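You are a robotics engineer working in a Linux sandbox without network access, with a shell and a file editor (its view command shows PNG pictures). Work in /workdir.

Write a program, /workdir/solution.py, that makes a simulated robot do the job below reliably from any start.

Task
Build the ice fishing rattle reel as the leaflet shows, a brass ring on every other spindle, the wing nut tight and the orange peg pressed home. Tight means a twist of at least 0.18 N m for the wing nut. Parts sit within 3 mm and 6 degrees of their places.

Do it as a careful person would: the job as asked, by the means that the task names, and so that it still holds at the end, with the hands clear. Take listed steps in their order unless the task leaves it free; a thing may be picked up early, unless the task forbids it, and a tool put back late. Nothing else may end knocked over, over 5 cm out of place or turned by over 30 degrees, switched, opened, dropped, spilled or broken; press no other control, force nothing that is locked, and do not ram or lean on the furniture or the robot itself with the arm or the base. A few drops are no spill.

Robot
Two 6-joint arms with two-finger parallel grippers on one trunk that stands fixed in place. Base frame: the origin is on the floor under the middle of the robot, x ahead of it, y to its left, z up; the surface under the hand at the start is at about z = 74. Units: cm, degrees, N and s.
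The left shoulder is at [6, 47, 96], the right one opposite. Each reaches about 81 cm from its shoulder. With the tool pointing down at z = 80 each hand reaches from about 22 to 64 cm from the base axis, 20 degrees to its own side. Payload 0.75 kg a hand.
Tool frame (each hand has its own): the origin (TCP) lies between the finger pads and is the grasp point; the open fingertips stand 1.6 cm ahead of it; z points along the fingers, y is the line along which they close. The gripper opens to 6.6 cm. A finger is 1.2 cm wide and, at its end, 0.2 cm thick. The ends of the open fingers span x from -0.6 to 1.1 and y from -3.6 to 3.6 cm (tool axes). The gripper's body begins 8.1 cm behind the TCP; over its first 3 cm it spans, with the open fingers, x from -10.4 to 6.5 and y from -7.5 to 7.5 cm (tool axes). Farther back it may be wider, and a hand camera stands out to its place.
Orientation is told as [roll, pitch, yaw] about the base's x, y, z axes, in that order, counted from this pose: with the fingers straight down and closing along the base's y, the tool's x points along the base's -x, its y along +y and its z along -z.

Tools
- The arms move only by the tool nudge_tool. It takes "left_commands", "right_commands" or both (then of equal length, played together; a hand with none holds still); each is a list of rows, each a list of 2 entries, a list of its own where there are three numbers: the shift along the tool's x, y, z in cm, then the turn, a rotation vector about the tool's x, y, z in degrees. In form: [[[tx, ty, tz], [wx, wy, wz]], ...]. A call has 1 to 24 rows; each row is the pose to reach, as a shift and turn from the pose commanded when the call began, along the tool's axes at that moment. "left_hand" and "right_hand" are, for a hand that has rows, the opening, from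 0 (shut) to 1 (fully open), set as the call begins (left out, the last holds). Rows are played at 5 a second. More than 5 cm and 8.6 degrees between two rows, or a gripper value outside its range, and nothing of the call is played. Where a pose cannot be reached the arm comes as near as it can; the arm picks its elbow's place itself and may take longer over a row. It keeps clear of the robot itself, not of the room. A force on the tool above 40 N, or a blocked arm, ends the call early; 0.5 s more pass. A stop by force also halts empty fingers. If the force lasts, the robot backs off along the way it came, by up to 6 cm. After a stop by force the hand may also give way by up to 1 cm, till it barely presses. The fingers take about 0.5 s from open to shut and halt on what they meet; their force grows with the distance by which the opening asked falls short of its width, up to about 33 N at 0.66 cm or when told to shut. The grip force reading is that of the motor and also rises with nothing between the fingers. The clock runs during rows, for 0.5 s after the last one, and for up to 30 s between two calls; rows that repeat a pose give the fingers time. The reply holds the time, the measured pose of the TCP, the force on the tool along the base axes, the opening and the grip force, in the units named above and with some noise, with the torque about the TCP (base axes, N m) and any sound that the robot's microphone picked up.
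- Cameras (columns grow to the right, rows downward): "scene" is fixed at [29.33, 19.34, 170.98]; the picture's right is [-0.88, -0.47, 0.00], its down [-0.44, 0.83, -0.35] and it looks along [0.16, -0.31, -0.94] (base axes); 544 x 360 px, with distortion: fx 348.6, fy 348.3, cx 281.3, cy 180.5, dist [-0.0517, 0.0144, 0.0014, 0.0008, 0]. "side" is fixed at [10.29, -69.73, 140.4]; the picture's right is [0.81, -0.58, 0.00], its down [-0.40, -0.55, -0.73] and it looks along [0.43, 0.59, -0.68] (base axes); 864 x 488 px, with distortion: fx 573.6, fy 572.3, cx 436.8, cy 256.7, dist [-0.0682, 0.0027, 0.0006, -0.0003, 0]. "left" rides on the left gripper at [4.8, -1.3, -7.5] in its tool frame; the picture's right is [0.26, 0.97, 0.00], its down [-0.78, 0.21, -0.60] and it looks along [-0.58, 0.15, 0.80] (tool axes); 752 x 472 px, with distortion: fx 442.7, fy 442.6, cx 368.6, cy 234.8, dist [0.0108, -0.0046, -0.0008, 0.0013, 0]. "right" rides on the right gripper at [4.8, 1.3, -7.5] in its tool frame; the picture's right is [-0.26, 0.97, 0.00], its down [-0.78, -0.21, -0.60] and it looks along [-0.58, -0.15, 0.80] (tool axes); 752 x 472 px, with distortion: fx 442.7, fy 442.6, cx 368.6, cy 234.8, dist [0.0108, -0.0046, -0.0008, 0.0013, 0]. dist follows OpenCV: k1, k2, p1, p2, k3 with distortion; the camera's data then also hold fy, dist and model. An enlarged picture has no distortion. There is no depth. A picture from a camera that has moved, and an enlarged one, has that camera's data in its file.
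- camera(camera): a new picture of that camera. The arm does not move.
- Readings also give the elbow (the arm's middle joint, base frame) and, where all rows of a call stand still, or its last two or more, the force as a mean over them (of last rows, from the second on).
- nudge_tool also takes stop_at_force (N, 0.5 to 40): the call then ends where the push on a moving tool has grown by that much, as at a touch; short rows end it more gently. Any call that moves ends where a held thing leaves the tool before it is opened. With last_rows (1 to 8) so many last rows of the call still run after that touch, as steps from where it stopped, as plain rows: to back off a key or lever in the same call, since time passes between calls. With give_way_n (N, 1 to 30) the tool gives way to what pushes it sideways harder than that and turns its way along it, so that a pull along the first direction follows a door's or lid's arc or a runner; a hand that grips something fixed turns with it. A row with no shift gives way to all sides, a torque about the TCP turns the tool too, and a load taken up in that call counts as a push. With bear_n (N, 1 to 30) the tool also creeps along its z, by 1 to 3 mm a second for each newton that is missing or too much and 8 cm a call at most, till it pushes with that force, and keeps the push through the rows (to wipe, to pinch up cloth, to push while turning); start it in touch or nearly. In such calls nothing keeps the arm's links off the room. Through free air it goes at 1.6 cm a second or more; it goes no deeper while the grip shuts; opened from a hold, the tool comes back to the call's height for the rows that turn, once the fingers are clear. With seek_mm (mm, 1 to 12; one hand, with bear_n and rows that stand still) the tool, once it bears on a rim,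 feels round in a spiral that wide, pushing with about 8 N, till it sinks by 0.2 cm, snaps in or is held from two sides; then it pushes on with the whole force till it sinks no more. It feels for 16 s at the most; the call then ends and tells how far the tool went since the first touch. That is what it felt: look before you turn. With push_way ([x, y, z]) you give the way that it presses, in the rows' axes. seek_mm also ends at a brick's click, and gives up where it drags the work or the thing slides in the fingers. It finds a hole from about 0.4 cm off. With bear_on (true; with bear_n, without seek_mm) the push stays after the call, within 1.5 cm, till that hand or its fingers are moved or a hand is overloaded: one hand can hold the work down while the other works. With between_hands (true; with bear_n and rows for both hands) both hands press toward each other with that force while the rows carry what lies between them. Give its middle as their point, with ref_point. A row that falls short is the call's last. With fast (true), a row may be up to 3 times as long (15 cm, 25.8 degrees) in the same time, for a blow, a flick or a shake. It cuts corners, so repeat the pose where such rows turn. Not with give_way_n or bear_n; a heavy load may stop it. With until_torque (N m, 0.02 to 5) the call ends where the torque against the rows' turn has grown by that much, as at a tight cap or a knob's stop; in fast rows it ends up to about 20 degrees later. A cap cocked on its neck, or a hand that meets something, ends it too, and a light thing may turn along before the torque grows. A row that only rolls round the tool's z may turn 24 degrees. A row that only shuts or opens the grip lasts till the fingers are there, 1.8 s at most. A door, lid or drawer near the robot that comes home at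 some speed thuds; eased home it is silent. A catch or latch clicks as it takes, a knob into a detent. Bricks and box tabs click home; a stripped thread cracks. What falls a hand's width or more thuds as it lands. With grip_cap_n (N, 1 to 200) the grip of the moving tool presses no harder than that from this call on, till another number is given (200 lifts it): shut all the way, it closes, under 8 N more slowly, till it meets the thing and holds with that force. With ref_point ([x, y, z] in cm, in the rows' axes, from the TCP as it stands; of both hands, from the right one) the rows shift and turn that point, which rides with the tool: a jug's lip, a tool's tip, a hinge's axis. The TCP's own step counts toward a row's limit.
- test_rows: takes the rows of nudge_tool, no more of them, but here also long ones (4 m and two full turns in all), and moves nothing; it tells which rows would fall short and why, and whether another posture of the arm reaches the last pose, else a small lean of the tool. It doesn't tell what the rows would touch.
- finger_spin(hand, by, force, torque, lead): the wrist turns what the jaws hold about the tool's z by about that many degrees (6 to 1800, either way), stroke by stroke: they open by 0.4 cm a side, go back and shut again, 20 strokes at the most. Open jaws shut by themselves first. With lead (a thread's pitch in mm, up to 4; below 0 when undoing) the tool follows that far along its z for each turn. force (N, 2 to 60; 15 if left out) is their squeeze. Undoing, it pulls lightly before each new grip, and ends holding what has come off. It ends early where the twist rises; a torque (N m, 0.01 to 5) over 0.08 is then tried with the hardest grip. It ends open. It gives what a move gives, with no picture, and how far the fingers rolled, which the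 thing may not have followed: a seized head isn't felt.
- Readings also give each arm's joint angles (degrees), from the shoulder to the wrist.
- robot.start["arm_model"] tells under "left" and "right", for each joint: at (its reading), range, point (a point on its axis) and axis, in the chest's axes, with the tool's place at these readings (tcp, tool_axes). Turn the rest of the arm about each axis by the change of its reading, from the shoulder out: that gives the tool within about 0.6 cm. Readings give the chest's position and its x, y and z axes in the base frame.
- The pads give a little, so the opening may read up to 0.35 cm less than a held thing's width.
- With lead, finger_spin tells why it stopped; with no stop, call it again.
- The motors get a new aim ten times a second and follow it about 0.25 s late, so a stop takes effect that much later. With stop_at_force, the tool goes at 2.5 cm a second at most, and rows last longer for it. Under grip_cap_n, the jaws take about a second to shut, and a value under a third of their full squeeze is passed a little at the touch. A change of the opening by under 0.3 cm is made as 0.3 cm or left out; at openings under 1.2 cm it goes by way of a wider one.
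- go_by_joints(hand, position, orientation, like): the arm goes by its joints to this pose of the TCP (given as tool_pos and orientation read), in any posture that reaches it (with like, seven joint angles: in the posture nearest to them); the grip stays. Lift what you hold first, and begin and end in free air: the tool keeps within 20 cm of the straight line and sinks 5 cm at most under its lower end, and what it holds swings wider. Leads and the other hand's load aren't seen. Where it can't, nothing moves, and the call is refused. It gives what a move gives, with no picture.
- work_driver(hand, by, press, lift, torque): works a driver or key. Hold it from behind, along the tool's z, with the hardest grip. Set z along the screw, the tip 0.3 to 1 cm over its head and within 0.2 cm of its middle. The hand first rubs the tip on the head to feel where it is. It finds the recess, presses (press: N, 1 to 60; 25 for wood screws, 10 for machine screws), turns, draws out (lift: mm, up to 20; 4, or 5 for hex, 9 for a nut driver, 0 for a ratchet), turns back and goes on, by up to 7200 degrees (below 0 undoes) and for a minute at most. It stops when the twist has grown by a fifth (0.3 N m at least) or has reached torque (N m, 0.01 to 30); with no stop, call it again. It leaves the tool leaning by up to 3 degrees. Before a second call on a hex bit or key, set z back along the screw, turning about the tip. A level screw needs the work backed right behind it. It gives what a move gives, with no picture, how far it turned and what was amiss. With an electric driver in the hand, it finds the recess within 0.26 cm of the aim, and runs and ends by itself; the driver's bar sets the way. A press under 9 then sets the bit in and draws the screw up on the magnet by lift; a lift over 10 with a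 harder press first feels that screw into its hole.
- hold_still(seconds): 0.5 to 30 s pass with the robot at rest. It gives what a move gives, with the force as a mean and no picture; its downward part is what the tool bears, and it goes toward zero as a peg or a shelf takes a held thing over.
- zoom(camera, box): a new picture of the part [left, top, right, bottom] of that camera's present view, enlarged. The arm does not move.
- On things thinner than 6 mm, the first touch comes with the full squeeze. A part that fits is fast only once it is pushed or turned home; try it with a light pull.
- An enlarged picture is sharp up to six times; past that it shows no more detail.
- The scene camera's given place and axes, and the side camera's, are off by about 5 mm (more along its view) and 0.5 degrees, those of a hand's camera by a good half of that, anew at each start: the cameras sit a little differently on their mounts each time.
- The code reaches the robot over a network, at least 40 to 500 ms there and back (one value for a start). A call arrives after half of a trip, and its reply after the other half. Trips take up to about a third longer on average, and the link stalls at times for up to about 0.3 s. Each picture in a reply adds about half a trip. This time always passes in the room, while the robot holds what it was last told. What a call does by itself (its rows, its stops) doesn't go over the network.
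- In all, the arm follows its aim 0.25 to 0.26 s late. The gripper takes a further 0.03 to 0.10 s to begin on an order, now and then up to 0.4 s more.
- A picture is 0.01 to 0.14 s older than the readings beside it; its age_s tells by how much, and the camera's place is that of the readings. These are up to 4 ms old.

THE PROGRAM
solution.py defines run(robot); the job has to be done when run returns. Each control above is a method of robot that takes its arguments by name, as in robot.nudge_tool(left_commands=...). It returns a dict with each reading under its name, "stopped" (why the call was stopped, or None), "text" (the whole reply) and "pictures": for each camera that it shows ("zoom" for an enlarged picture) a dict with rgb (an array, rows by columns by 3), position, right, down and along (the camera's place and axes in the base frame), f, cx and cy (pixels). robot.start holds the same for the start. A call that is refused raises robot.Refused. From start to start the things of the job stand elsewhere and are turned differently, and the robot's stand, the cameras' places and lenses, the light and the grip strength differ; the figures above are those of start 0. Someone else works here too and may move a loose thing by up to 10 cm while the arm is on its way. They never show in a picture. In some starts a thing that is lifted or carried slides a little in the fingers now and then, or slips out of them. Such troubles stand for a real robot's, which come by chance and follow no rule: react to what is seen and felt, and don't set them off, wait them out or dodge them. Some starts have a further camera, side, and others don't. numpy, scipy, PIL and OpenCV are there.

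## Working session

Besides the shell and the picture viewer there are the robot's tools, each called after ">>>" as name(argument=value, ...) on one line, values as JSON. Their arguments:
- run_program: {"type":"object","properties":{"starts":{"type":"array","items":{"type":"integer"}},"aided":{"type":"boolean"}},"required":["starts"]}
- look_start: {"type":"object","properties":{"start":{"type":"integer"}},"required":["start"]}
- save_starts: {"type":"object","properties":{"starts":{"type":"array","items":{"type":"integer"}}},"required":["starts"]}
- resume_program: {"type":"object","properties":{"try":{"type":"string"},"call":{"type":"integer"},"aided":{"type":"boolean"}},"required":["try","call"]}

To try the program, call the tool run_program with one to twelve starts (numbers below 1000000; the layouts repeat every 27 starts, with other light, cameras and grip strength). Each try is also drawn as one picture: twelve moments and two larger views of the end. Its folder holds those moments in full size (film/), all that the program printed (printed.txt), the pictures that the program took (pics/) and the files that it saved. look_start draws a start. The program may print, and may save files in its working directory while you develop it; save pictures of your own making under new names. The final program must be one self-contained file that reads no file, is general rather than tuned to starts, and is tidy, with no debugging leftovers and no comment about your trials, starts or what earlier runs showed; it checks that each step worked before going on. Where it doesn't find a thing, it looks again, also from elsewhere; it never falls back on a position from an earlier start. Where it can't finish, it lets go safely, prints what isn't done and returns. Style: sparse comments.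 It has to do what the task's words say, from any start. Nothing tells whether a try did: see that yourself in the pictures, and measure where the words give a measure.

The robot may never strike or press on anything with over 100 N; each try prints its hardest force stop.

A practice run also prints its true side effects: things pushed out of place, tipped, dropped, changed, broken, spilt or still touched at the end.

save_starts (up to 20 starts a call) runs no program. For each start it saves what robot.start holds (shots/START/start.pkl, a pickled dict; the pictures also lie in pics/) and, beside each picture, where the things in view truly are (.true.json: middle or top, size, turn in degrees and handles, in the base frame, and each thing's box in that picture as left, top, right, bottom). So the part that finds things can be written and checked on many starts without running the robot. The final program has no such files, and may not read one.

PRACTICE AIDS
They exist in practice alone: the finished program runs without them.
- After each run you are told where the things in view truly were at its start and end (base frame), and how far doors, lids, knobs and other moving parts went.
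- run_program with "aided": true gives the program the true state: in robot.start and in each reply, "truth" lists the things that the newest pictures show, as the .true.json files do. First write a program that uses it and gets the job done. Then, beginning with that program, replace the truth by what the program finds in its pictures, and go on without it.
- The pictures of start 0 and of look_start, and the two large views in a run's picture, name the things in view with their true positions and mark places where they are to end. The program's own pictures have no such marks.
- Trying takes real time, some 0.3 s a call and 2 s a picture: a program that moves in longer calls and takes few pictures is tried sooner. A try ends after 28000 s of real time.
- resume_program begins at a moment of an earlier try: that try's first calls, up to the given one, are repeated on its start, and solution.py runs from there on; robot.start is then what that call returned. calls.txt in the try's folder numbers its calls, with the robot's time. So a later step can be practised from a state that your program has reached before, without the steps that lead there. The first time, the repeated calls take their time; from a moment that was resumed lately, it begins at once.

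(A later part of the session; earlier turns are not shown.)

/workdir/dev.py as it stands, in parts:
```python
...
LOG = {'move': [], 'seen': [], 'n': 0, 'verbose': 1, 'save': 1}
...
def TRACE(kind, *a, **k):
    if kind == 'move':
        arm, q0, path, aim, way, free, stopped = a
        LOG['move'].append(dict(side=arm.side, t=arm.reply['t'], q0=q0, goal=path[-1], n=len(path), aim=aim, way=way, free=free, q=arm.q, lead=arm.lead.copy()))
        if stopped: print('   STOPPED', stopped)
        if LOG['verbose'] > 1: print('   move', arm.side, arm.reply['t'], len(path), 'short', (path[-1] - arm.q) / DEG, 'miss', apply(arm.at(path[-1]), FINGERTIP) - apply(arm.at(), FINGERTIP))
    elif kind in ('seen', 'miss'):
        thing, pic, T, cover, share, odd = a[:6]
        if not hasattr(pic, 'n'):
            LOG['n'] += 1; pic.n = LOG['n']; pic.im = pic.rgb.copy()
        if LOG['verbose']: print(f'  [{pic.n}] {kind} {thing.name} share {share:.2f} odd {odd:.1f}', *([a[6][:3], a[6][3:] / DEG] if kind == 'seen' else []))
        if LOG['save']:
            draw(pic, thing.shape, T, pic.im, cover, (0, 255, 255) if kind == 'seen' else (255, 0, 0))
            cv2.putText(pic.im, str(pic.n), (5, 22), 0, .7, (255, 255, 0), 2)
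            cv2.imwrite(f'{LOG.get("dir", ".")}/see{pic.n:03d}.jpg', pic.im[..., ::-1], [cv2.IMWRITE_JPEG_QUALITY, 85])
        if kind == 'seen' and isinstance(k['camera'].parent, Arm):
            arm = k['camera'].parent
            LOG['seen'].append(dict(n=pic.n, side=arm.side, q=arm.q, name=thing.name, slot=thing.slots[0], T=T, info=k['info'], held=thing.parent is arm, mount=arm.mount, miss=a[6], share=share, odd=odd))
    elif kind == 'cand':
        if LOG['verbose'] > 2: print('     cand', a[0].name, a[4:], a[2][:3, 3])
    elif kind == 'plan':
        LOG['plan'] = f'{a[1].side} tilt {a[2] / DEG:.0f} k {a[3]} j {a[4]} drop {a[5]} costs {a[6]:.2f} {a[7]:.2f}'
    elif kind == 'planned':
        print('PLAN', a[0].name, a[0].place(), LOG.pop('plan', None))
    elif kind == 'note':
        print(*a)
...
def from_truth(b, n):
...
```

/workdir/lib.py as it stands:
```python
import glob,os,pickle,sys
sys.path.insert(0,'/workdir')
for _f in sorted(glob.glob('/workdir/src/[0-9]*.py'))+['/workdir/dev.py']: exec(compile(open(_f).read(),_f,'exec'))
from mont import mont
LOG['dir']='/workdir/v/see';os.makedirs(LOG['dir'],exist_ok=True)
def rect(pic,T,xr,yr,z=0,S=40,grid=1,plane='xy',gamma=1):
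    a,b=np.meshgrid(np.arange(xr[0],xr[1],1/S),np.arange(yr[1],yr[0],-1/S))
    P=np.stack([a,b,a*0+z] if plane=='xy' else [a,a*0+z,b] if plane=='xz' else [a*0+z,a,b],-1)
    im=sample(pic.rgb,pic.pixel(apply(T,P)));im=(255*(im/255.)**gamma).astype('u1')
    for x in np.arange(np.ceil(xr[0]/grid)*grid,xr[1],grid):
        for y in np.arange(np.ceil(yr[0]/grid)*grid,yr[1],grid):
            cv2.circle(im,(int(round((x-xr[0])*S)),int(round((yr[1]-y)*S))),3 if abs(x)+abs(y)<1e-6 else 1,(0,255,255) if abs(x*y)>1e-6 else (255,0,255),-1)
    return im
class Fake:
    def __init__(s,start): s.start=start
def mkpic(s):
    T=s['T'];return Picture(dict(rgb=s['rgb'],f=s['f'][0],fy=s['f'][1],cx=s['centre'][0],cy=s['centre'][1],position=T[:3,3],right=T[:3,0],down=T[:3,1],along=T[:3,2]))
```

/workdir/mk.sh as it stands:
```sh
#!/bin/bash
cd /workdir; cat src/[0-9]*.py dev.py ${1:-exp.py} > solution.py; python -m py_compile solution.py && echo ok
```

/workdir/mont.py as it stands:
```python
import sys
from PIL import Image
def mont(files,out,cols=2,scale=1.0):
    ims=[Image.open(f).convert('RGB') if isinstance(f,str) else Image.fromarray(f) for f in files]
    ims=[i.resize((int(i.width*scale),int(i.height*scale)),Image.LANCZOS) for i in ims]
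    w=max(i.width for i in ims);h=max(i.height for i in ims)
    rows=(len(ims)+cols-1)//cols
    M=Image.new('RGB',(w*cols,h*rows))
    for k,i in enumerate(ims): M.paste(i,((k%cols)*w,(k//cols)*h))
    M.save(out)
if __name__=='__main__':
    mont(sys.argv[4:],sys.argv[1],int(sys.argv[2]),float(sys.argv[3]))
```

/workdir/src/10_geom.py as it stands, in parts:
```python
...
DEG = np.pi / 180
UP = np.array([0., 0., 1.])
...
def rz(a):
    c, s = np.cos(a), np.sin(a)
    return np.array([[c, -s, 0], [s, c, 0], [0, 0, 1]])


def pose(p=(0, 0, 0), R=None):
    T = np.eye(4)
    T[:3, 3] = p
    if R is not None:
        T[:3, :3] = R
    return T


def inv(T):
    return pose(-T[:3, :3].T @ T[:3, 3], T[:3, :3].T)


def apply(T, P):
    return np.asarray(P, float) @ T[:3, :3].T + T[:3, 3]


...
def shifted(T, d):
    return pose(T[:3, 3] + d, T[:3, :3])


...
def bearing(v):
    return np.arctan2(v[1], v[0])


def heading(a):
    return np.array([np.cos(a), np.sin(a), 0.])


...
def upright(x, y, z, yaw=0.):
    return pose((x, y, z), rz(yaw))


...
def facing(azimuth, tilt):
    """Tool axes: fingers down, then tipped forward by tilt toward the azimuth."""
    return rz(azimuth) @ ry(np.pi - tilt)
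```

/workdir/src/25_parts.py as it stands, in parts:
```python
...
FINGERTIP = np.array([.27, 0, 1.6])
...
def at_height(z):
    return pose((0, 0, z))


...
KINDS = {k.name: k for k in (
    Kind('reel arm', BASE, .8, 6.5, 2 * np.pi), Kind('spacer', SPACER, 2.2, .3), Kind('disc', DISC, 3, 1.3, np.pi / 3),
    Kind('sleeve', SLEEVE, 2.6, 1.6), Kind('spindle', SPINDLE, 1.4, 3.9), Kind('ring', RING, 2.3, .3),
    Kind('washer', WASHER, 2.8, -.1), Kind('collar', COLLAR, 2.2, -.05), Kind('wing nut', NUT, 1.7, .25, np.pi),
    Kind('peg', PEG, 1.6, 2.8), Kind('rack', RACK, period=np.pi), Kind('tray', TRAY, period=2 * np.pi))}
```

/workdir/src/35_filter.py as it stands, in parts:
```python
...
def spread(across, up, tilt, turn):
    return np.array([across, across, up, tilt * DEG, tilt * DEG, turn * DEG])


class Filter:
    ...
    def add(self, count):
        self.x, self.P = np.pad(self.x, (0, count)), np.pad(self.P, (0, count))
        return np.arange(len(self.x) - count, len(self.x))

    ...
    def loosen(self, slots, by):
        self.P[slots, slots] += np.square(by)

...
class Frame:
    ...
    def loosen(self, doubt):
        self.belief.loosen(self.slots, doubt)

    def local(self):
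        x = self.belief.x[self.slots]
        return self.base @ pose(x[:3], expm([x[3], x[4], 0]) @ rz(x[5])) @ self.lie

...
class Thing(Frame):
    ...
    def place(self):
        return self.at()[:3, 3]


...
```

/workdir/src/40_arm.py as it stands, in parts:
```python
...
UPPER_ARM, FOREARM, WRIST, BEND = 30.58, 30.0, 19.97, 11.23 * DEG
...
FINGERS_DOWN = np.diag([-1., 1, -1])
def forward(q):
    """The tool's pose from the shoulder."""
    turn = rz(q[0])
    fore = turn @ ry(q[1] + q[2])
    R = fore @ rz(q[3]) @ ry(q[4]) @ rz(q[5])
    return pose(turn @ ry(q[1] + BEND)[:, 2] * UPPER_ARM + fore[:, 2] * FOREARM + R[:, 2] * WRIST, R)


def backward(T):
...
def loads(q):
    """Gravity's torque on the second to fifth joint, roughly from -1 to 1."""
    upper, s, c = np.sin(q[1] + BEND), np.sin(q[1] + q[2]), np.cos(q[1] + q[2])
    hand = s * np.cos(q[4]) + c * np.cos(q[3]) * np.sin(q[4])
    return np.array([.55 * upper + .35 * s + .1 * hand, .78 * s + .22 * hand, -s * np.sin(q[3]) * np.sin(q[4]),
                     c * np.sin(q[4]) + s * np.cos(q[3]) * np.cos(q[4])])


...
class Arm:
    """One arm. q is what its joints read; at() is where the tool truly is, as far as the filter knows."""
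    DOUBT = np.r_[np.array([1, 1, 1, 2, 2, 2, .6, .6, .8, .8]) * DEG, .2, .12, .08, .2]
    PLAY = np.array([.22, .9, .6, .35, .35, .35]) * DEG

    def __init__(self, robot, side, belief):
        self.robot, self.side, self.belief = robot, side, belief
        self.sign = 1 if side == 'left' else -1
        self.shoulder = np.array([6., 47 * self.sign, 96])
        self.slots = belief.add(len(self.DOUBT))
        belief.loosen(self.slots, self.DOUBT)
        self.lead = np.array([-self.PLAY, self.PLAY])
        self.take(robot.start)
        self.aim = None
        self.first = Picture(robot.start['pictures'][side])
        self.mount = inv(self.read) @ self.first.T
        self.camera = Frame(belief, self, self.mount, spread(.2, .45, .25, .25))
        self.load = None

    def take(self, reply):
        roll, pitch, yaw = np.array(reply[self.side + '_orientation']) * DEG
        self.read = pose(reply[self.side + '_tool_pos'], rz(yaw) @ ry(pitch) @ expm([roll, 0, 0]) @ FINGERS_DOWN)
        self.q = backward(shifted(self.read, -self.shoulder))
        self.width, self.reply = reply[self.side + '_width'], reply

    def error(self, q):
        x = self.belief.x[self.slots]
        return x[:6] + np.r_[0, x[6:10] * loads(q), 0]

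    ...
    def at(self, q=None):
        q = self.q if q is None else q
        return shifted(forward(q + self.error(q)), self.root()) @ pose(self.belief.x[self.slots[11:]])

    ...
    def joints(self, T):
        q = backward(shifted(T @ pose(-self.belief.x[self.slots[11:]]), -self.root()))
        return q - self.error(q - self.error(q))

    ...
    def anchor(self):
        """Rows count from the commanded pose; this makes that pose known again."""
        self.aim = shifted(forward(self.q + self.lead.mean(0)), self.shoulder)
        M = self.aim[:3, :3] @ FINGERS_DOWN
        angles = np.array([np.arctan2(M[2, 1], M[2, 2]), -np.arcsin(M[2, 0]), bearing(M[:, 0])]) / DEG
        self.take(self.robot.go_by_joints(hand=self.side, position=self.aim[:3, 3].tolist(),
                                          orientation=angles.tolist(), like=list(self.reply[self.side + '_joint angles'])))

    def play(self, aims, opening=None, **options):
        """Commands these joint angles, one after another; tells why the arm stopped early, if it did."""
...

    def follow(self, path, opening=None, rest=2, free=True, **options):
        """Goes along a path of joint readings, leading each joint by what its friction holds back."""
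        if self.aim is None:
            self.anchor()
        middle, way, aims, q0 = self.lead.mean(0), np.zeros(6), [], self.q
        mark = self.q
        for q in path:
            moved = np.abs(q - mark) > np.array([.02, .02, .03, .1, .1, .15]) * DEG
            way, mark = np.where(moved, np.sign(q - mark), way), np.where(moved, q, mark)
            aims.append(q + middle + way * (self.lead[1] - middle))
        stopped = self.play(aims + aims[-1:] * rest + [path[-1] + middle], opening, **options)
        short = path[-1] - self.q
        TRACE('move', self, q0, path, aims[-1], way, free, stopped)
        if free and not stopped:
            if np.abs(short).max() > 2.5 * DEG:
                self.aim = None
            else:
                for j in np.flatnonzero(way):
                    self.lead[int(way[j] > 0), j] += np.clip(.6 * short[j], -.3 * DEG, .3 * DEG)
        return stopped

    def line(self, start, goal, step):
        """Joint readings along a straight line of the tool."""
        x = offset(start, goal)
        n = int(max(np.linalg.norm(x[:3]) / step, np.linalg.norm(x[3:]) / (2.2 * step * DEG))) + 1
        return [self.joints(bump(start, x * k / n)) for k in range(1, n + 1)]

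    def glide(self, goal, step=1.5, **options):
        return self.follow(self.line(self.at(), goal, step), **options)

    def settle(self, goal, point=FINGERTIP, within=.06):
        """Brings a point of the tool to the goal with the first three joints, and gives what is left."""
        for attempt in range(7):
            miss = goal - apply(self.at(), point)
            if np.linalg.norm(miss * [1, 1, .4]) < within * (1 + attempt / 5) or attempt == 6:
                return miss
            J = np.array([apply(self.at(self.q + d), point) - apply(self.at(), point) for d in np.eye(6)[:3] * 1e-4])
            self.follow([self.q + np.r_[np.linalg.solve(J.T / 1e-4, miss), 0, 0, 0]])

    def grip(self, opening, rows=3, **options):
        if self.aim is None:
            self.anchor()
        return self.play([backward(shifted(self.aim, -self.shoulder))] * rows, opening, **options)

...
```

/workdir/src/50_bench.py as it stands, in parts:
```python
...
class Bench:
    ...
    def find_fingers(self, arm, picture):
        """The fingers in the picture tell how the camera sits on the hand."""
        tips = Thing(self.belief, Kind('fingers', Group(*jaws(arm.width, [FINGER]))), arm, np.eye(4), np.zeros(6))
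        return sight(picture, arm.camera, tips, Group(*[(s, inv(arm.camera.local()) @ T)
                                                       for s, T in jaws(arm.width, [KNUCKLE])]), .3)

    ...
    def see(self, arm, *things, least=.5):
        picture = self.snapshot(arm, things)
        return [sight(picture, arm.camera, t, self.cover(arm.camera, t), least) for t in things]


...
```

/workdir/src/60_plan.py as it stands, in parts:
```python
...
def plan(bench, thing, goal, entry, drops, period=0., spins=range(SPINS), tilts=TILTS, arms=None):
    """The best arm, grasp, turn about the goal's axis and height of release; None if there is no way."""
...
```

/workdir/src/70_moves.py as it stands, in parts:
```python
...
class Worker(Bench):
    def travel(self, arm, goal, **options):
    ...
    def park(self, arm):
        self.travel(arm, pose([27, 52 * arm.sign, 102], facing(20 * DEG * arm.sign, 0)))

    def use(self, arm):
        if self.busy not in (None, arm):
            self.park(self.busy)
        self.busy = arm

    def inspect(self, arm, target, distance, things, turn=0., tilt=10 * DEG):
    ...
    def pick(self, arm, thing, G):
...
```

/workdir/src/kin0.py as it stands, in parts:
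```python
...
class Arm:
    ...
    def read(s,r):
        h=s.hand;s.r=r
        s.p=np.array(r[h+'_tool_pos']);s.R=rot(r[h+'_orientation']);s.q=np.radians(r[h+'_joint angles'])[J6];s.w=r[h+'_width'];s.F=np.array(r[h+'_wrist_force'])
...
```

```bash
cd /workdir; cat > a1.py <<'EOF'
from lib import *
im=np.full((6*150,1500,3),255,'u1')
c=0
for s in (27,28,29):
  for side in ('left','right'):
    rec=[r for r in pickle.load(open(f'runs/013_start{s}/rec.pkl','rb')) if r['side']==side and r['tag']=='stair']
    a0=np.mean([rec[0]['aim']*2-rec[1]['aim']],0)
    A=np.array([r['aim']-a0 for r in rec])/DEG;Q=np.array([r['q']-a0 for r in rec])/DEG
    for j in range(6):
        o=np.array([c*250+125,j*150+75]);k=np.array([60,-25]) if j==1 else np.array([70,-35]) if j==2 else np.array([100,-50])
        P=(np.c_[A[:,j],Q[:,j]]*k+o).astype('i4')
        cv2.line(im,tuple(o-k*2),tuple(o+k*2),(200,200,200)) if 0 else cv2.line(im,tuple((o-k*1).tolist()),tuple((o+k*1).tolist()),(200,200,200))
        cv2.polylines(im,[P],False,(200,0,0),1,cv2.LINE_AA)
        for p in P: cv2.circle(im,tuple(p.tolist()),2,(0,0,200),-1)
        cv2.putText(im,f'{s}{side[0]} q{j+1}',(c*250+3,j*150+14),0,.45,(0,0,0))
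    c+=1
cv2.imwrite('v/hyst.png',im)
EOF
python a1.py
```

```text
(no output)
```

View /workdir/v/hyst.png

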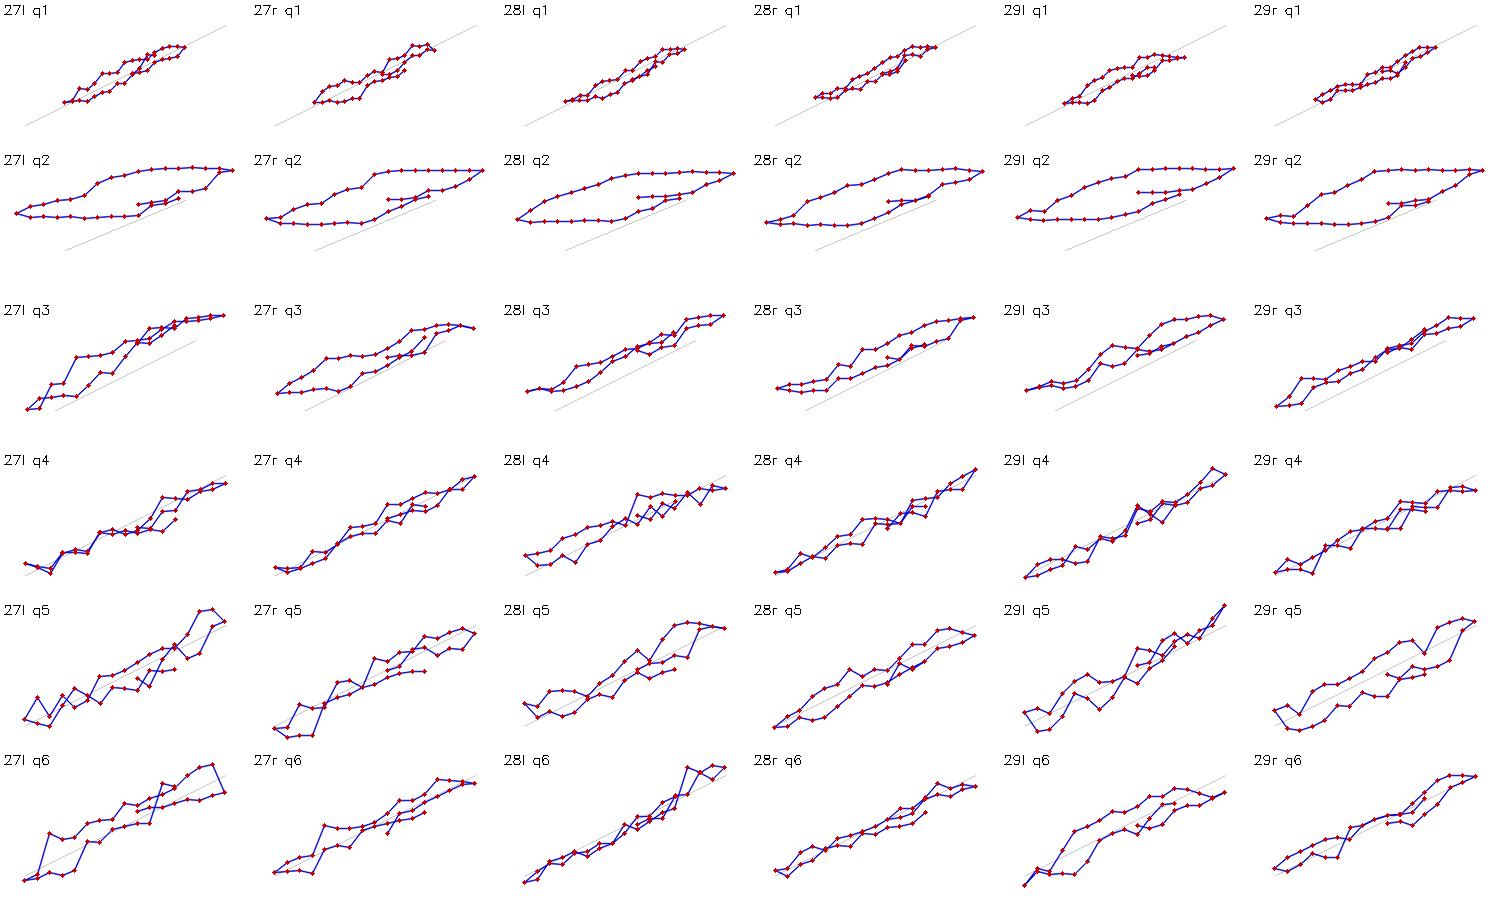

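```bash
cd /workdir; cat > exp_id.py <<'EOF'
def run(robot):
    b=Worker(robot);L,R=b.arms
    rec=[]
    def note(tag,arm):
        r=arm.reply;s=arm.side
        rec.append(dict(tag=tag,side=s,t=r['t'],aim=backward(shifted(arm.aim,-arm.shoulder)),q=arm.q,j=np.array(r[s+'_joint angles']),p=np.array(r[s+'_tool_pos']),o=np.array(r[s+'_orientation']),f=np.array(r[s+'_wrist_force']),m=np.array(r[s+'_ft_torque'])))
    def gbj(arm,q):
        arm.aim=shifted(forward(q),arm.shoulder)
        M = arm.aim[:3, :3] @ FINGERS_DOWN
        angles = np.array([np.arctan2(M[2, 1], M[2, 2]), -np.arcsin(M[2, 0]), bearing(M[:, 0])]) / DEG
        arm.take(robot.go_by_joints(hand=arm.side, position=arm.aim[:3, 3].tolist(),orientation=angles.tolist(), like=list(arm.reply[arm.side + '_joint angles'])))
    arm,other,tgt,tilt=L,R,[44,3,93],25
    b.park(other)
    T=pose(tgt,facing(bearing(np.array(tgt)-arm.shoulder)+.3,tilt*DEG))
    b.travel(arm,T)
    q0=arm.joints(T)
    D=np.array([.6,1.8,1.4,1,1,1])*DEG
    for k in range(10): arm.play([q0]);note('zero1',arm)
    for k in range(10): arm.play([q0]*8);note('zero8',arm)
    for k in range(6): gbj(arm,q0);note('gbj0',arm)
    print(arm.reply['text'])
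    for s in np.r_[np.arange(1,9),np.arange(7,-9,-1),np.arange(-7,5)]/8:
        gbj(arm,q0+s*D);note('stair',arm)
    q1=arm.joints(shifted(T,2*UP))
    for n in (2,6):
        for k in range(8):
            arm.play([q0+(q1-q0)*(i+1)/2 for i in range(2)]+[q1+(q0-q1)*(i+1)/n for i in range(n)]);note('strk%d'%n,arm)
    for k in range(8):
        gbj(arm,q1);gbj(arm,q0);note('strkj',arm)
    pickle.dump(rec,open('rec.pkl','wb'))
EOF
./mk.sh exp_id.py
```

```text
ok
```

>>> run_program(starts=[27])

```text
start 27: the program ran to its end; ended at 124 s after 98 calls; force stops 0; side effects: none; picture: runs/014_start27/film.png
truly, at the start (base frame, cm): reel arm middle [47.4, -9.6, 80.5], turned -82.0 degrees; nylon spacer middle [42.9, 7.4, 74.6], turned 10.0 degrees; reel disc middle [46.1, 21.3, 75.2], turned -91.0 degrees; reel disc middle [61.9, 16.7, 75.2], turned 3.0 degrees; hub sleeve middle [33.1, 9.2, 75.6], turned -179.0 degrees; cage spindle middle [55.8, -26.4, 78.5], turned -95.0 degrees; cage spindle middle [60.2, -26.8, 78.5], turned -95.0 degrees; cage spindle middle [55.4, -30.4, 78.5], turned -95.0 degrees; cage spindle middle [59.8, -30.8, 78.5], turned -95.0 degrees; cage spindle middle [55.1, -34.4, 78.5], turned -95.0 degrees; cage spindle middle [59.5, -34.8, 78.5], turned -95.0 degrees; rattle ring middle [59.5, -18.3, 74.6], turned 106.0 degrees; rattle ring middle [65.8, -13.3, 74.6], turned -169.0 degrees; rattle ring middle [64.9, -23.7, 74.6], turned 8.0 degrees; drag washer middle [36.2, -14.8, 76.2], turned -91.0 degrees; steel collar middle [36.2, -19.3, 76.2], turned -91.0 degrees
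truly, at the end (base frame, cm): reel arm middle [47.4, -9.6, 80.5], turned -82.0 degrees; nylon spacer middle [42.9, 7.4, 74.6], turned 10.0 degrees; reel disc middle [46.1, 21.3, 75.2], turned -91.0 degrees; reel disc middle [61.9, 16.7, 75.2], turned 3.0 degrees; hub sleeve middle [33.1, 9.2, 75.6], turned -179.0 degrees; cage spindle middle [55.8, -26.4, 78.5], turned -95.0 degrees; cage spindle middle [60.2, -26.8, 78.5], turned -95.0 degrees; cage spindle middle [55.4, -30.4, 78.5], turned -95.0 degrees; cage spindle middle [59.8, -30.8, 78.5], turned -95.0 degrees; cage spindle middle [55.1, -34.4, 78.5], turned -95.0 degrees; cage spindle middle [59.5, -34.8, 78.5], turned -95.0 degrees; rattle ring middle [59.5, -18.3, 74.6], turned 106.0 degrees; rattle ring middle [65.8, -13.3, 74.6], turned -169.0 degrees; rattle ring middle [64.9, -23.7, 74.6], turned 8.0 degrees; drag washer middle [36.2, -14.8, 76.2], turned -91.0 degrees; steel collar middle [36.2, -19.3, 76.2], turned -91.0 degrees
t: 46.1
left_tool_pos: [43.87, 3.33, 91.73]
left_orientation: [0.8, -23.5, -32.4]
left_wrist_force: [0.4, 0.0, -0.3]
left_ft_torque: [-0.05, -0.05, -0.01]
left_width: 6.59
left_gripper_force: 0.1
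left_joint angles: [52.0, 33.1, 0.0, 72.1, -10.5, 53.4, 24.3]
left_elbow: [19.2, 30.21, 117.9]
right_tool_pos: [26.88, -51.99, 101.75]
right_orientation: [-0.2, 0.4, -19.8]
right_wrist_force: [0.2, -0.4, 0.6]
right_ft_torque: [-0.02, 0.0, 0.01]
right_width: 6.59
right_gripper_force: 0.1
right_joint angles: [-13.3, -26.7, 0.0, 123.9, -0.1, 83.3, 6.4]
right_elbow: [-1.88, -45.1, 125.51]
chest position: [-0.0, 0.03, 96.01]
chest axes: [[1.0, 0.0, 0.0], [0.0, 1.0, 0.0], [0.0, 0.0, 1.0]]
```

```bash
cd /workdir; cat > a1.py <<'EOF'
from lib import *
f=lambda v:' '.join(f'{x:5.2f}' for x in v)
rec=pickle.load(open(f'runs/014_start27/rec.pkl','rb'))
z=rec[0]
for r in rec:
    print(r['tag'][:5].ljust(5),f"{r['t']:5.1f}",f"{(r['aim']-z['aim'])[4]/DEG:5.2f}",'| q-aim',f((r['q']-r['aim'])/DEG),'| p',f(r['p']-z['p']),'| m',f(r['m']))
EOF
python a1.py
```

```text
zero1   9.5  0.00 | q-aim  0.18  0.86  0.98  0.07  0.10  0.24 | p  0.00  0.00  0.00 | m -0.05 -0.05  0.02
zero1  10.4  0.00 | q-aim  0.19  0.93  0.80  0.05  0.21  0.27 | p  0.03 -0.03  0.03 | m -0.05 -0.04 -0.04
zero1  11.3  0.00 | q-aim  0.18  0.90  0.86  0.11  0.09  0.22 | p  0.04 -0.04  0.04 | m -0.06 -0.06 -0.07
zero1  12.2  0.00 | q-aim  0.17  0.90  0.81  0.11  0.14  0.22 | p  0.04 -0.05  0.06 | m -0.06  0.01  0.01
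zero1  13.1  0.00 | q-aim  0.16  0.91  0.76  0.11  0.18  0.22 | p  0.04 -0.06  0.08 | m -0.03 -0.02  0.01
zero1  14.0  0.00 | q-aim  0.20  0.85  0.85 -0.02  0.10  0.32 | p  0.03 -0.05  0.08 | m -0.03 -0.02  0.00
zero1  14.9  0.00 | q-aim  0.19  0.86  0.81 -0.02  0.12  0.32 | p  0.03 -0.06  0.09 | m -0.04 -0.02 -0.04
zero1  15.8  0.00 | q-aim  0.18  0.87  0.78 -0.02  0.15  0.32 | p  0.03 -0.07  0.10 | m -0.05 -0.05 -0.04
zero1  16.7  0.00 | q-aim  0.18  0.86  0.76 -0.02  0.18  0.32 | p  0.03 -0.07  0.12 | m  0.00 -0.04 -0.05
zero1  17.6  0.00 | q-aim  0.17  0.83  0.82  0.04  0.06  0.27 | p  0.04 -0.08  0.13 | m -0.04 -0.04 -0.03
zero8  19.9  0.00 | q-aim  0.15  0.90  0.66  0.04  0.15  0.27 | p  0.05 -0.12  0.15 | m -0.02 -0.01  0.02
zero8  22.2  0.00 | q-aim  0.15  0.90  0.62  0.03  0.20  0.27 | p  0.05 -0.13  0.17 | m  0.01 -0.03 -0.01
zero8  24.5  0.00 | q-aim  0.14  0.91  0.58  0.03  0.23  0.27 | p  0.05 -0.14  0.18 | m  0.01 -0.02  0.00
zero8  26.8  0.00 | q-aim  0.13  0.92  0.53  0.03  0.27  0.27 | p  0.05 -0.15  0.20 | m  0.01  0.00 -0.05
zero8  29.1  0.00 | q-aim  0.12  0.96  0.48  0.04  0.28  0.26 | p  0.05 -0.17  0.19 | m -0.01 -0.01 -0.01
zero8  31.4  0.00 | q-aim  0.10  0.92  0.58  0.10  0.14  0.19 | p  0.05 -0.18  0.19 | m  0.02 -0.04  0.02
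zero8  33.8  0.00 | q-aim  0.09  0.93  0.54  0.10  0.17  0.19 | p  0.05 -0.19  0.20 | m -0.01  0.00 -0.04
zero8  36.1  0.00 | q-aim  0.09  0.92  0.53  0.10  0.18  0.19 | p  0.05 -0.19  0.21 | m  0.01  0.02 -0.02
zero8  38.4  0.00 | q-aim  0.08  0.94  0.50  0.10  0.20  0.19 | p  0.05 -0.20  0.21 | m -0.01  0.02 -0.01
zero8  40.7  0.00 | q-aim  0.08  0.94  0.50  0.10  0.20  0.19 | p  0.05 -0.20  0.21 | m -0.01 -0.02 -0.03
gbj0   41.6  0.00 | q-aim  0.08  0.94  0.50  0.10  0.20  0.19 | p  0.05 -0.20  0.21 | m -0.06 -0.01 -0.05
gbj0   42.5  0.00 | q-aim  0.07  0.94  0.48  0.11  0.22  0.17 | p  0.04 -0.21  0.22 | m  0.00  0.01  0.02
gbj0   43.4  0.00 | q-aim  0.07  0.94  0.48  0.11  0.22  0.17 | p  0.04 -0.21  0.22 | m -0.01  0.03 -0.01
gbj0   44.3  0.00 | q-aim  0.07  0.93  0.47  0.10  0.23  0.17 | p  0.04 -0.21  0.23 | m -0.06 -0.03 -0.02
gbj0   45.2  0.00 | q-aim  0.06  0.95  0.44  0.11  0.24  0.17 | p  0.04 -0.22  0.23 | m -0.01 -0.04 -0.03
gbj0   46.1  0.00 | q-aim  0.06  0.95  0.44  0.11  0.24  0.17 | p  0.04 -0.22  0.23 | m -0.05 -0.05 -0.01
stair  47.0  0.13 | q-aim  0.04  0.66  0.33 -0.11 -0.02  0.14 | p  0.07 -0.22  0.27 | m -0.03  0.01  0.04
stair  47.9  0.25 | q-aim -0.08  0.44  0.27 -0.07  0.01 -0.14 | p  0.01 -0.14  0.18 | m -0.09 -0.01 -0.02
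stair  48.8  0.38 | q-aim -0.09  0.29  0.32 -0.23 -0.11 -0.22 | p -0.01 -0.01 -0.04 | m -0.01  0.05  0.04
stair  49.8  0.50 | q-aim -0.14  0.31  0.42  0.18 -0.26 -0.34 | p  0.04  0.20 -0.43 | m -0.06 -0.02  0.02
stair  50.7  0.63 | q-aim -0.22  0.34  0.20  0.18 -0.11 -0.47 | p  0.02  0.29 -0.68 | m -0.05 -0.02  0.01
stair  51.5  0.75 | q-aim -0.12  0.31  0.34 -0.01 -0.25 -0.37 | p  0.03  0.52 -1.07 | m  0.00 -0.06  0.00
stair  52.4  0.88 | q-aim -0.09  0.34  0.33 -0.00 -0.25 -0.06 | p  0.05  0.73 -1.44 | m  0.03  0.04  0.03
stair  53.3  1.00 | q-aim -0.03  0.23  0.38 -0.14 -0.30  0.01 | p  0.06  0.93 -1.70 | m -0.01 -0.08 -0.02
stair  54.2  0.88 | q-aim  0.03  0.58  0.35  0.00  0.35  0.15 | p  0.02  1.01 -1.75 | m -0.03 -0.09 -0.05
stair  55.1  0.75 | q-aim  0.12  0.83  0.52 -0.04  0.19  0.18 | p  0.04  0.91 -1.75 | m  0.02  0.06  0.02
stair  56.0  0.63 | q-aim  0.16  0.96  0.83 -0.05 -0.09  0.24 | p  0.02  0.79 -1.70 | m  0.09  0.03  0.02
stair  56.9  0.50 | q-aim  0.17  1.26  0.48 -0.13  0.32  0.22 | p  0.03  0.61 -1.50 | m  0.00 -0.02 -0.01
stair  57.8  0.38 | q-aim  0.12  1.46  0.66 -0.03  0.35  0.24 | p -0.05  0.50 -1.47 | m  0.03 -0.01  0.05
stair  58.7  0.25 | q-aim  0.19  1.65  0.63 -0.28  0.39  0.33 | p -0.06  0.33 -1.31 | m -0.01 -0.01  0.00
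stair  59.6  0.13 | q-aim  0.20  1.83  0.75 -0.32  0.24  0.22 | p -0.08  0.16 -1.21 | m  0.00 -0.04 -0.03
stair  60.5  0.00 | q-aim  0.11  2.06  0.71  0.18  0.17  0.08 | p -0.03 -0.03 -1.04 | m  0.02 -0.07 -0.02
stair  61.4 -0.12 | q-aim  0.09  2.21  0.69  0.29  0.35  0.16 | p -0.05 -0.15 -0.85 | m -0.04 -0.06 -0.01
stair  62.3 -0.25 | q-aim  0.19  2.19  0.60 -0.14  0.25  0.34 | p -0.03 -0.40 -0.44 | m -0.01 -0.04  0.00
stair  63.2 -0.37 | q-aim  0.16  2.31  0.49  0.03  0.47  0.40 | p -0.03 -0.55 -0.16 | m -0.02 -0.04 -0.02
stair  64.1 -0.50 | q-aim  0.17  2.32  0.50 -0.20  0.64  0.45 | p -0.11 -0.71  0.14 | m  0.04 -0.04 -0.01
stair  65.0 -0.62 | q-aim  0.09  1.99  0.78 -0.02  0.03  0.19 | p -0.10 -1.00  0.73 | m  0.02  0.05  0.04
stair  65.9 -0.75 | q-aim  0.12  2.13  0.85  0.10  0.12  0.31 | p -0.10 -1.08  0.89 | m -0.01 -0.04  0.00
stair  66.8 -0.87 | q-aim  0.19  2.24  0.57 -0.18  0.35  0.40 | p -0.08 -1.28  1.27 | m  0.03 -0.05  0.00
stair  67.7 -1.00 | q-aim  0.15  2.35  0.34 -0.03  0.58  0.39 | p -0.07 -1.47  1.64 | m  0.04  0.00 -0.02
stair  68.6 -0.87 | q-aim  0.04  1.97  0.07 -0.18  0.36  0.20 | p -0.06 -1.56  1.87 | m  0.05  0.08  0.01
stair  69.5 -0.75 | q-aim -0.04  1.67  0.07 -0.29  0.03  0.14 | p -0.07 -1.56  1.86 | m -0.07  0.00  0.04
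stair  70.4 -0.62 | q-aim -0.12  1.47  0.25 -0.05 -0.02 -0.08 | p -0.10 -1.36  1.61 | m  0.04  0.04  0.04
stair  71.3 -0.50 | q-aim -0.16  1.16  0.44 -0.20  0.01 -0.13 | p -0.20 -1.18  1.44 | m -0.03 -0.02 -0.02
stair  72.2 -0.37 | q-aim -0.03  0.95  0.24 -0.36 -0.01 -0.04 | p -0.06 -1.03  1.42 | m -0.05 -0.04  0.01
stair  73.1 -0.25 | q-aim -0.15  0.73  0.32  0.05 -0.09 -0.30 | p -0.05 -0.87  1.27 | m  0.04  0.04  0.01
stair  74.0 -0.12 | q-aim -0.14  0.53  0.06 -0.22  0.13 -0.16 | p -0.05 -0.77  1.25 | m -0.09 -0.01  0.04
stair  74.9  0.00 | q-aim -0.18  0.33  0.25 -0.18 -0.12 -0.41 | p -0.07 -0.63  1.01 | m  0.02  0.01  0.03
stair  75.8  0.13 | q-aim -0.13  0.38  0.22  0.15 -0.06 -0.30 | p  0.05 -0.36  0.64 | m -0.06 -0.03  0.01
stair  76.7  0.25 | q-aim -0.09  0.35  0.07 -0.07  0.10 -0.20 | p  0.05 -0.20  0.39 | m  0.00 -0.03 -0.03
stair  77.6  0.38 | q-aim -0.18  0.56  0.15 -0.04  0.30 -0.41 | p -0.07  0.03 -0.24 | m -0.08  0.01 -0.01
stair  78.5  0.50 | q-aim -0.06  0.34  0.39 -0.25 -0.09  0.27 | p -0.02  0.22 -0.48 | m -0.03 -0.04  0.00
strk2  80.0 -0.00 | q-aim -0.08  1.32 -0.12 -0.21  0.55  0.07 | p -0.05 -0.46  0.16 | m  0.03  0.02  0.01
strk2  81.4  0.00 | q-aim -0.10  1.33 -0.19 -0.20  0.51  0.15 | p -0.04 -0.51  0.20 | m -0.02  0.06  0.01
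strk2  83.0  0.00 | q-aim -0.12  1.24  0.37 -0.12  0.27  0.01 | p -0.15 -0.38 -0.03 | m  0.05  0.08  0.01
strk2  84.4  0.00 | q-aim -0.11  1.23  0.29 -0.18  0.34  0.17 | p -0.14 -0.39  0.02 | m  0.03  0.05  0.01
strk2  85.9  0.00 | q-aim -0.11  1.07  0.30 -0.17  0.28  0.09 | p -0.12 -0.41  0.18 | m  0.02  0.07 -0.01
strk2  87.4  0.00 | q-aim -0.09  1.05  0.01 -0.18  0.27  0.15 | p -0.03 -0.51  0.39 | m  0.02  0.02  0.06
strk2  88.9  0.00 | q-aim -0.06  1.01  0.03 -0.29  0.36  0.34 | p -0.05 -0.48  0.40 | m  0.02  0.03  0.00
strk2  90.5  0.00 | q-aim -0.06  1.04 -0.01 -0.15  0.31  0.08 | p  0.00 -0.48  0.41 | m  0.01  0.05 -0.02
strk6  92.8  0.00 | q-aim -0.04  1.03 -0.44 -0.32  0.59  0.35 | p  0.05 -0.57  0.65 | m  0.05  0.05  0.03
strk6  95.1  0.00 | q-aim -0.04  1.01 -0.37 -0.32  0.54  0.34 | p  0.04 -0.56  0.63 | m  0.05  0.05  0.03
strk6  97.4  0.00 | q-aim -0.01  0.99 -0.23 -0.37  0.51  0.38 | p  0.02 -0.51  0.56 | m  0.03  0.03  0.03
strk6  99.7  0.00 | q-aim  0.07  1.00 -0.13 -0.25  0.34  0.18 | p  0.11 -0.45  0.52 | m  0.01  0.07 -0.02
strk6 102.0  0.00 | q-aim  0.07  0.98  0.21 -0.29  0.31  0.26 | p  0.01 -0.34  0.32 | m  0.02  0.04  0.05
strk6 104.2  0.00 | q-aim  0.04  0.89 -0.31 -0.27  0.52  0.30 | p  0.11 -0.49  0.72 | m  0.02  0.07 -0.01
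strk6 106.5  0.00 | q-aim  0.06  0.92 -0.13 -0.24  0.30  0.27 | p  0.11 -0.47  0.60 | m  0.08  0.04 -0.01
strk6 108.8  0.00 | q-aim  0.04  0.88  0.12 -0.20  0.32  0.21 | p  0.04 -0.38  0.48 | m  0.05  0.04 -0.01
strkj 110.7  0.00 | q-aim  0.08  0.95 -0.15 -0.36  0.46  0.36 | p  0.08 -0.43  0.55 | m -0.02  0.07  0.01
strkj 112.7  0.00 | q-aim  0.03  0.87 -0.06 -0.17  0.53  0.12 | p  0.05 -0.39  0.58 | m -0.01  0.04  0.00
strkj 114.6  0.00 | q-aim  0.07  0.84 -0.14 -0.31  0.48  0.34 | p  0.08 -0.43  0.66 | m  0.06  0.08  0.02
strkj 116.5  0.00 | q-aim  0.07  0.79 -0.16 -0.27  0.46  0.32 | p  0.10 -0.44  0.73 | m  0.03  0.07 -0.02
strkj 118.4  0.00 | q-aim  0.05  0.87 -0.17 -0.26  0.50  0.20 | p  0.08 -0.44  0.65 | m  0.04  0.00  0.00
strkj 120.3  0.00 | q-aim  0.07  0.87 -0.14 -0.36  0.54  0.37 | p  0.06 -0.42  0.62 | m  0.05  0.04  0.04
strkj 122.2  0.00 | q-aim  0.04  0.79 -0.12 -0.25  0.42  0.29 | p  0.08 -0.45  0.71 | m  0.05  0.06  0.00
strkj 124.2  0.00 | q-aim  0.05  0.81 -0.10 -0.30  0.48  0.32 | p  0.06 -0.43  0.67 | m  0.02  0.05  0.01
```

```bash
cd /workdir; head -12 runs/012_start0/calls.txt | cut -c1-200; tail -12 runs/012_start0/calls.txt | cut -c1-160; ls runs/012_start0; cat > a2.py <<'EOF'
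from lib import *
# regress end error on load and way
rows=[]
for run in ('012_start0',):
    L=pickle.load(open(f'runs/{run}/log.pkl','rb'))
    rows+=L['move']
L=pickle.load(open('runs/011_start27/shots.pkl','rb'))
for x in (L if isinstance(L,(list,tuple)) else L.values()):
    if isinstance(x,dict) and 'move' in x: rows+=x['move']
print(len(rows))
for j in range(6):
    for side in ('left','right'):
        M=[m for m in rows if m['side']==side and m['n']>2 and m['way'][j] and m['free']]
        ld=np.array([np.r_[0,loads(m['q']),0][j] for m in M]);w=np.array([m['way'][j] for m in M]);y=np.array([(m['aim']-m['q'])[j]/DEG for m in M])
        A=np.c_[ld,w,w*abs(ld)] if j in(1,2) else np.c_[ld,w]
        x=np.linalg.lstsq(A,y,rcond=None)[0]
        print(j+1,side,len(M),x,'rms',np.std(y-A@x).round(2),'load range',ld.min().round(2),ld.max().round(2))
EOF
python a2.py
```

```text
1 1.1 s go_by_joints
2 5.6 s nudge_tool
3 6.5 s go_by_joints
4 9.6 s nudge_tool
5 9.7 s zoom
6 14.3 s nudge_tool
7 14.4 s zoom
8 19.9 s nudge_tool
9 20.0 s zoom
10 24.7 s nudge_tool
11 29.5 s nudge_tool
12 29.6 s zoom
34 82.8 s nudge_tool
35 84.3 s nudge_tool
36 86.1 s nudge_tool
37 90.5 s nudge_tool
38 90.6 s zoom
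39 92.8 s nudge_tool
40 94.2 s nudge_tool
41 95.6 s nudge_tool
42 97.0 s nudge_tool
43 98.4 s nudge_tool
44 99.8 s nudge_tool
45 102.3 s nudge_tool
calls.txt
film
film.png
log.pkl
pics
printed.txt
see001.jpg
see002.jpg
see003.jpg
see004.jpg
see005.jpg
see006.jpg
see007.jpg
see008.jpg
see009.jpg
see010.jpg
see011.jpg
see012.jpg
see013.jpg
solution.py
75
1 left 22 [0.   0.05] rms 0.13 load range 0.0 0.0
1 right 43 [0.   0.11] rms 0.12 load range 0.0 0.0
2 left 22 [-1.31  0.29  0.5 ] rms 0.23 load range 0.2 0.83
2 right 44 [-1.57  0.4   0.64] rms 0.19 load range 0.19 0.84
3 left 22 [-0.66  0.84 -0.56] rms 0.28 load range 0.6 0.87
3 right 44 [-0.6   0.01  0.48] rms 0.25 load range 0.52 0.82
4 left 19 [-0.93  0.27] rms 0.19 load range -0.31 0.34
4 right 37 [-0.33  0.23] rms 0.18 load range -0.34 0.41
5 left 22 [-0.36  0.24] rms 0.24 load range -0.25 0.48
5 right 44 [-0.16  0.18] rms 0.2 load range -0.33 0.28
6 left 22 [0.   0.28] rms 0.22 load range 0.0 0.0
6 right 44 [0.   0.16] rms 0.23 load range 0.0 0.0
```

```bash
cd /workdir; cat >> dev.py <<'EOF'
class Counting:
    def __init__(s, robot, n=0): s.r, s.start, s.Refused, s.n = robot, robot.start, robot.Refused, n
    def __getattr__(s, name):
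        f = getattr(s.r, name)
        def g(**k):
            s.n += 1
            return f(**k)
        return g
def checkpoint(obj, robot, name):
    class P(pickle.Pickler):
        def persistent_id(s, o):
            if o is robot: return ('robot', 0)
            if isinstance(o, type) and globals().get(o.__name__) is o: return ('g', o.__name__)
            if isinstance(o, Kind) and o.name in KINDS: return ('kind', o.name)
            if isinstance(o, (Lathe, Block, Group)):
                for k, v in globals().items():
                    if v is o: return ('g', k)
    with open(f'ck_{name}.pkl', 'wb') as f: P(f).dump((robot.n, LOG['n'], obj))
    print('CK', name, robot.n)
def restore(path, robot):
    class U(pickle.Unpickler):
        def persistent_load(s, p): return robot if p[0] == 'robot' else globals()[p[1]] if p[0] == 'g' else KINDS[p[1]]
    robot.n, LOG['n'], obj = U(open(path, 'rb')).load()
    return obj
EOF
python - <<'EOF'
import re
p='/workdir/src/40_arm.py';s=open(p).read()
s=s.replace("""    PLAY = np.array([.22, .9, .6, .35, .35, .35]) * DEG
""","""    SAG = np.array([0, 1.45, .62, .4, .2, 0]) * DEG
    PLAY = np.array([[.12, .35, .35, .24, .22, .25], [0, .65, 0, 0, 0, 0]]) * DEG
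    STIFFNESS = np.array([8000, 8000, 8000, 1000, 1000, 1000])
""")
s=s.replace("        self.lead = np.array([-self.PLAY, self.PLAY])\n","        self.trim = np.zeros((2, 6))\n")
s=s.replace("""    upper, s, c = np.sin(q[1] + BEND)""","""    upper, s, c = np.sin(q[1] + BEND)""")
s=s.replace('''    """Gravity's torque on the second to fifth joint, roughly from -1 to 1."""''','''    """Gravity's torque on each joint, roughly from -1 to 1."""''')
s=s.replace("""    return np.array([.55 * upper + .35 * s + .1 * hand, .78 * s + .22 * hand, -s * np.sin(q[3]) * np.sin(q[4]),
                     c * np.sin(q[4]) + s * np.cos(q[3]) * np.cos(q[4])])""","""    return np.array([0, .55 * upper + .35 * s + .1 * hand, .78 * s + .22 * hand, -s * np.sin(q[3]) * np.sin(q[4]),
                     c * np.sin(q[4]) + s * np.cos(q[3]) * np.cos(q[4]), 0])""")
s=s.replace("return x[:6] + np.r_[0, x[6:10] * loads(q), 0]","return x[:6] + np.r_[0, x[6:10], 0] * loads(q)")
s=s.replace("forward(self.q + self.lead.mean(0))","forward(self.q + self.lead(self.q, 0))")
a=s.index("    def follow(");b=s.index("    def line(")
s=s[:a]+'''    def lead(self, q, way):
        """How far the command must be ahead of joints that move this way, against weight and friction."""
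        load = loads(q)
        return self.trim[0] - self.SAG * load + way * (self.PLAY[0] + self.PLAY[1] * np.abs(load) + self.trim[1])

    def follow(self, path, opening=None, free=True, extra=0., **options):
        """Goes along a path of joint readings and eases into its end."""
        if self.aim is None:
            self.anchor()
        way, aims, mark, q0 = np.zeros(6), [], self.q, self.q
        before = path[-2] if len(path) > 1 else self.q
        if np.abs(path[-1] - before).max() > DEG:
            path = path[:-1] + [before + k * (path[-1] - before) for k in (.6, .9, 1)]
        for q in path:
            moved = np.abs(q - mark) > np.array([.03, .05, .06, .1, .1, .15]) * DEG
            way, mark = np.where(moved, np.sign(q - mark), way), np.where(moved, q, mark)
            aims.append(q + self.lead(q, way))
        aims = list(np.array(aims) + extra)
        stopped = self.play(aims + aims[-1:], opening, **options)
        short = path[-1] - self.q
        TRACE('move', self, q0, path, aims[-1], way, free, stopped)
        if free and not stopped:
            if np.abs(short).max() > 2.5 * DEG:
                self.aim = None
            else:
                self.trim += .12 * np.clip(short, -.5 * DEG, .5 * DEG) * [np.abs(way), .5 * way]
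        return stopped

    def jacobian(self, point):
        return np.array([apply(self.at(self.q + d), point) - apply(self.at(), point) for d in np.eye(6) * 1e-4]).T / 1e-4

'''+s[b:]
a=s.index("    def settle(");b=s.index("    def grip(")
s=s[:a]+'''    def settle(self, goal, point=FINGERTIP, within=.06, tries=4):
        """Brings a point of the tool to the goal with the first three joints, and gives what is left."""
        for attempt in range(tries + 1):
            miss = goal - apply(self.at(), point)
            if np.linalg.norm(miss * [1, 1, .4]) < within * (1 + attempt / 4) or attempt == tries:
                return miss
            self.follow([self.q + np.r_[np.linalg.solve(self.jacobian(point)[:, :3], miss), 0, 0, 0]])

'''+s[b:]
open(p,'w').write(s)
p='/workdir/dev.py';s=open(p).read()
s=s.replace("lead=arm.lead.copy()","trim=arm.trim.copy()")
open(p,'w').write(s)
EOF
cat > exp.py <<'EOF'
def run(robot):
    try: job(Counting(robot))
    except Trouble as e: print('TROUBLE',e)
    finally: pickle.dump(LOG,open('log.pkl','wb'))
def job(robot):
    LOG['verbose']=0
    b=Worker(robot);L,R=b.arms
    for a in b.arms: b.find_fingers(a,a.first)
    th=from_truth(b,0)
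    b.add('wing nut',None,upright(36,-6.8,74,6*DEG),spread(.4,.02,.1,5))
    base=th['reel arm'][0]
    b.park(R)
    b.use(L)
    for turn,tilt in((0,10),(.8,0),(-.8,25)): b.inspect(L,apply(base.at(),[4,0,4]),28,[base],turn,tilt*DEG)
    part=th['spacer'][0];seat=at_height(2)
    arm,G,turn,drop=plan(b,part,base.at()@seat,11,[0,1,2,3],arms=[L])
    b.pick(arm,part,G)
    seat=seat@pose(R=rz(turn));entry=11
    spot=lambda h:apply(base.at()@seat,h*UP)
    over=lambda h:base.at()@seat@at_height(h)@inv(part.local())
    b.travel(arm,over(entry+2.5))
    part.loosen(spread(.1,.1,2,0));b.see(arm,part,base)
    checkpoint((b,part,base,seat),robot,'a')
    rng=np.random.default_rng(1)
    for mode in ('plain','wiggle','force','both'):
      for r in (.1,.2):
        out=[]
        for k in range(4):
            d=r*heading(bearing(spot(0)-arm.shoulder)+k*np.pi/2)
            arm.glide(over(entry+2),.8)
            base.loosen(spread(.1,0,0,.3));was=base.place();b.see(arm,part,base);mv=np.linalg.norm(base.place()-was)
            arm.glide(shifted(over(entry+.4),d),.5)
            miss=arm.settle(spot(entry+.35)+d,part.local()[:3,3])
            e0=part.place()-spot(entry)
            J=arm.jacobian(part.local()[:3,3])
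            goal=shifted(arm.at(),spot(entry-.9)+d-part.place())
            path=arm.line(arm.at(),goal,.3 if mode in('plain','force') else .13)
            n=len(path);extra=np.zeros((n,6))
            if mode in('force','both'): extra+=np.linspace(0,1,n)[:,None]*(J.T@[0,0,-2.]/arm.STIFFNESS)
            if mode in('wiggle','both'):
                for i in range(n-1):
                    extra[i,0]+=.3*DEG*np.cos(i*np.pi/2);extra[i,4]+=.8*DEG*np.sin(i*np.pi/2)
            arm.follow(path,free=False,extra=extra)
            e=part.place()-spot(entry)
            out.append(f'{np.linalg.norm(e0[:2]):.2f}>{np.linalg.norm(e[:2]):.2f} z{e[2]:5.2f} mv{mv:.2f}')
            arm.glide(shifted(arm.at(),(entry+.5-(part.place()-spot(0))[2])*UP+np.r_[-e[:2],0]),.4,free=False)
        print(mode,r,' | '.join(out))
    print(arm.trim/DEG)
EOF
./mk.sh
```

```text
ok
```

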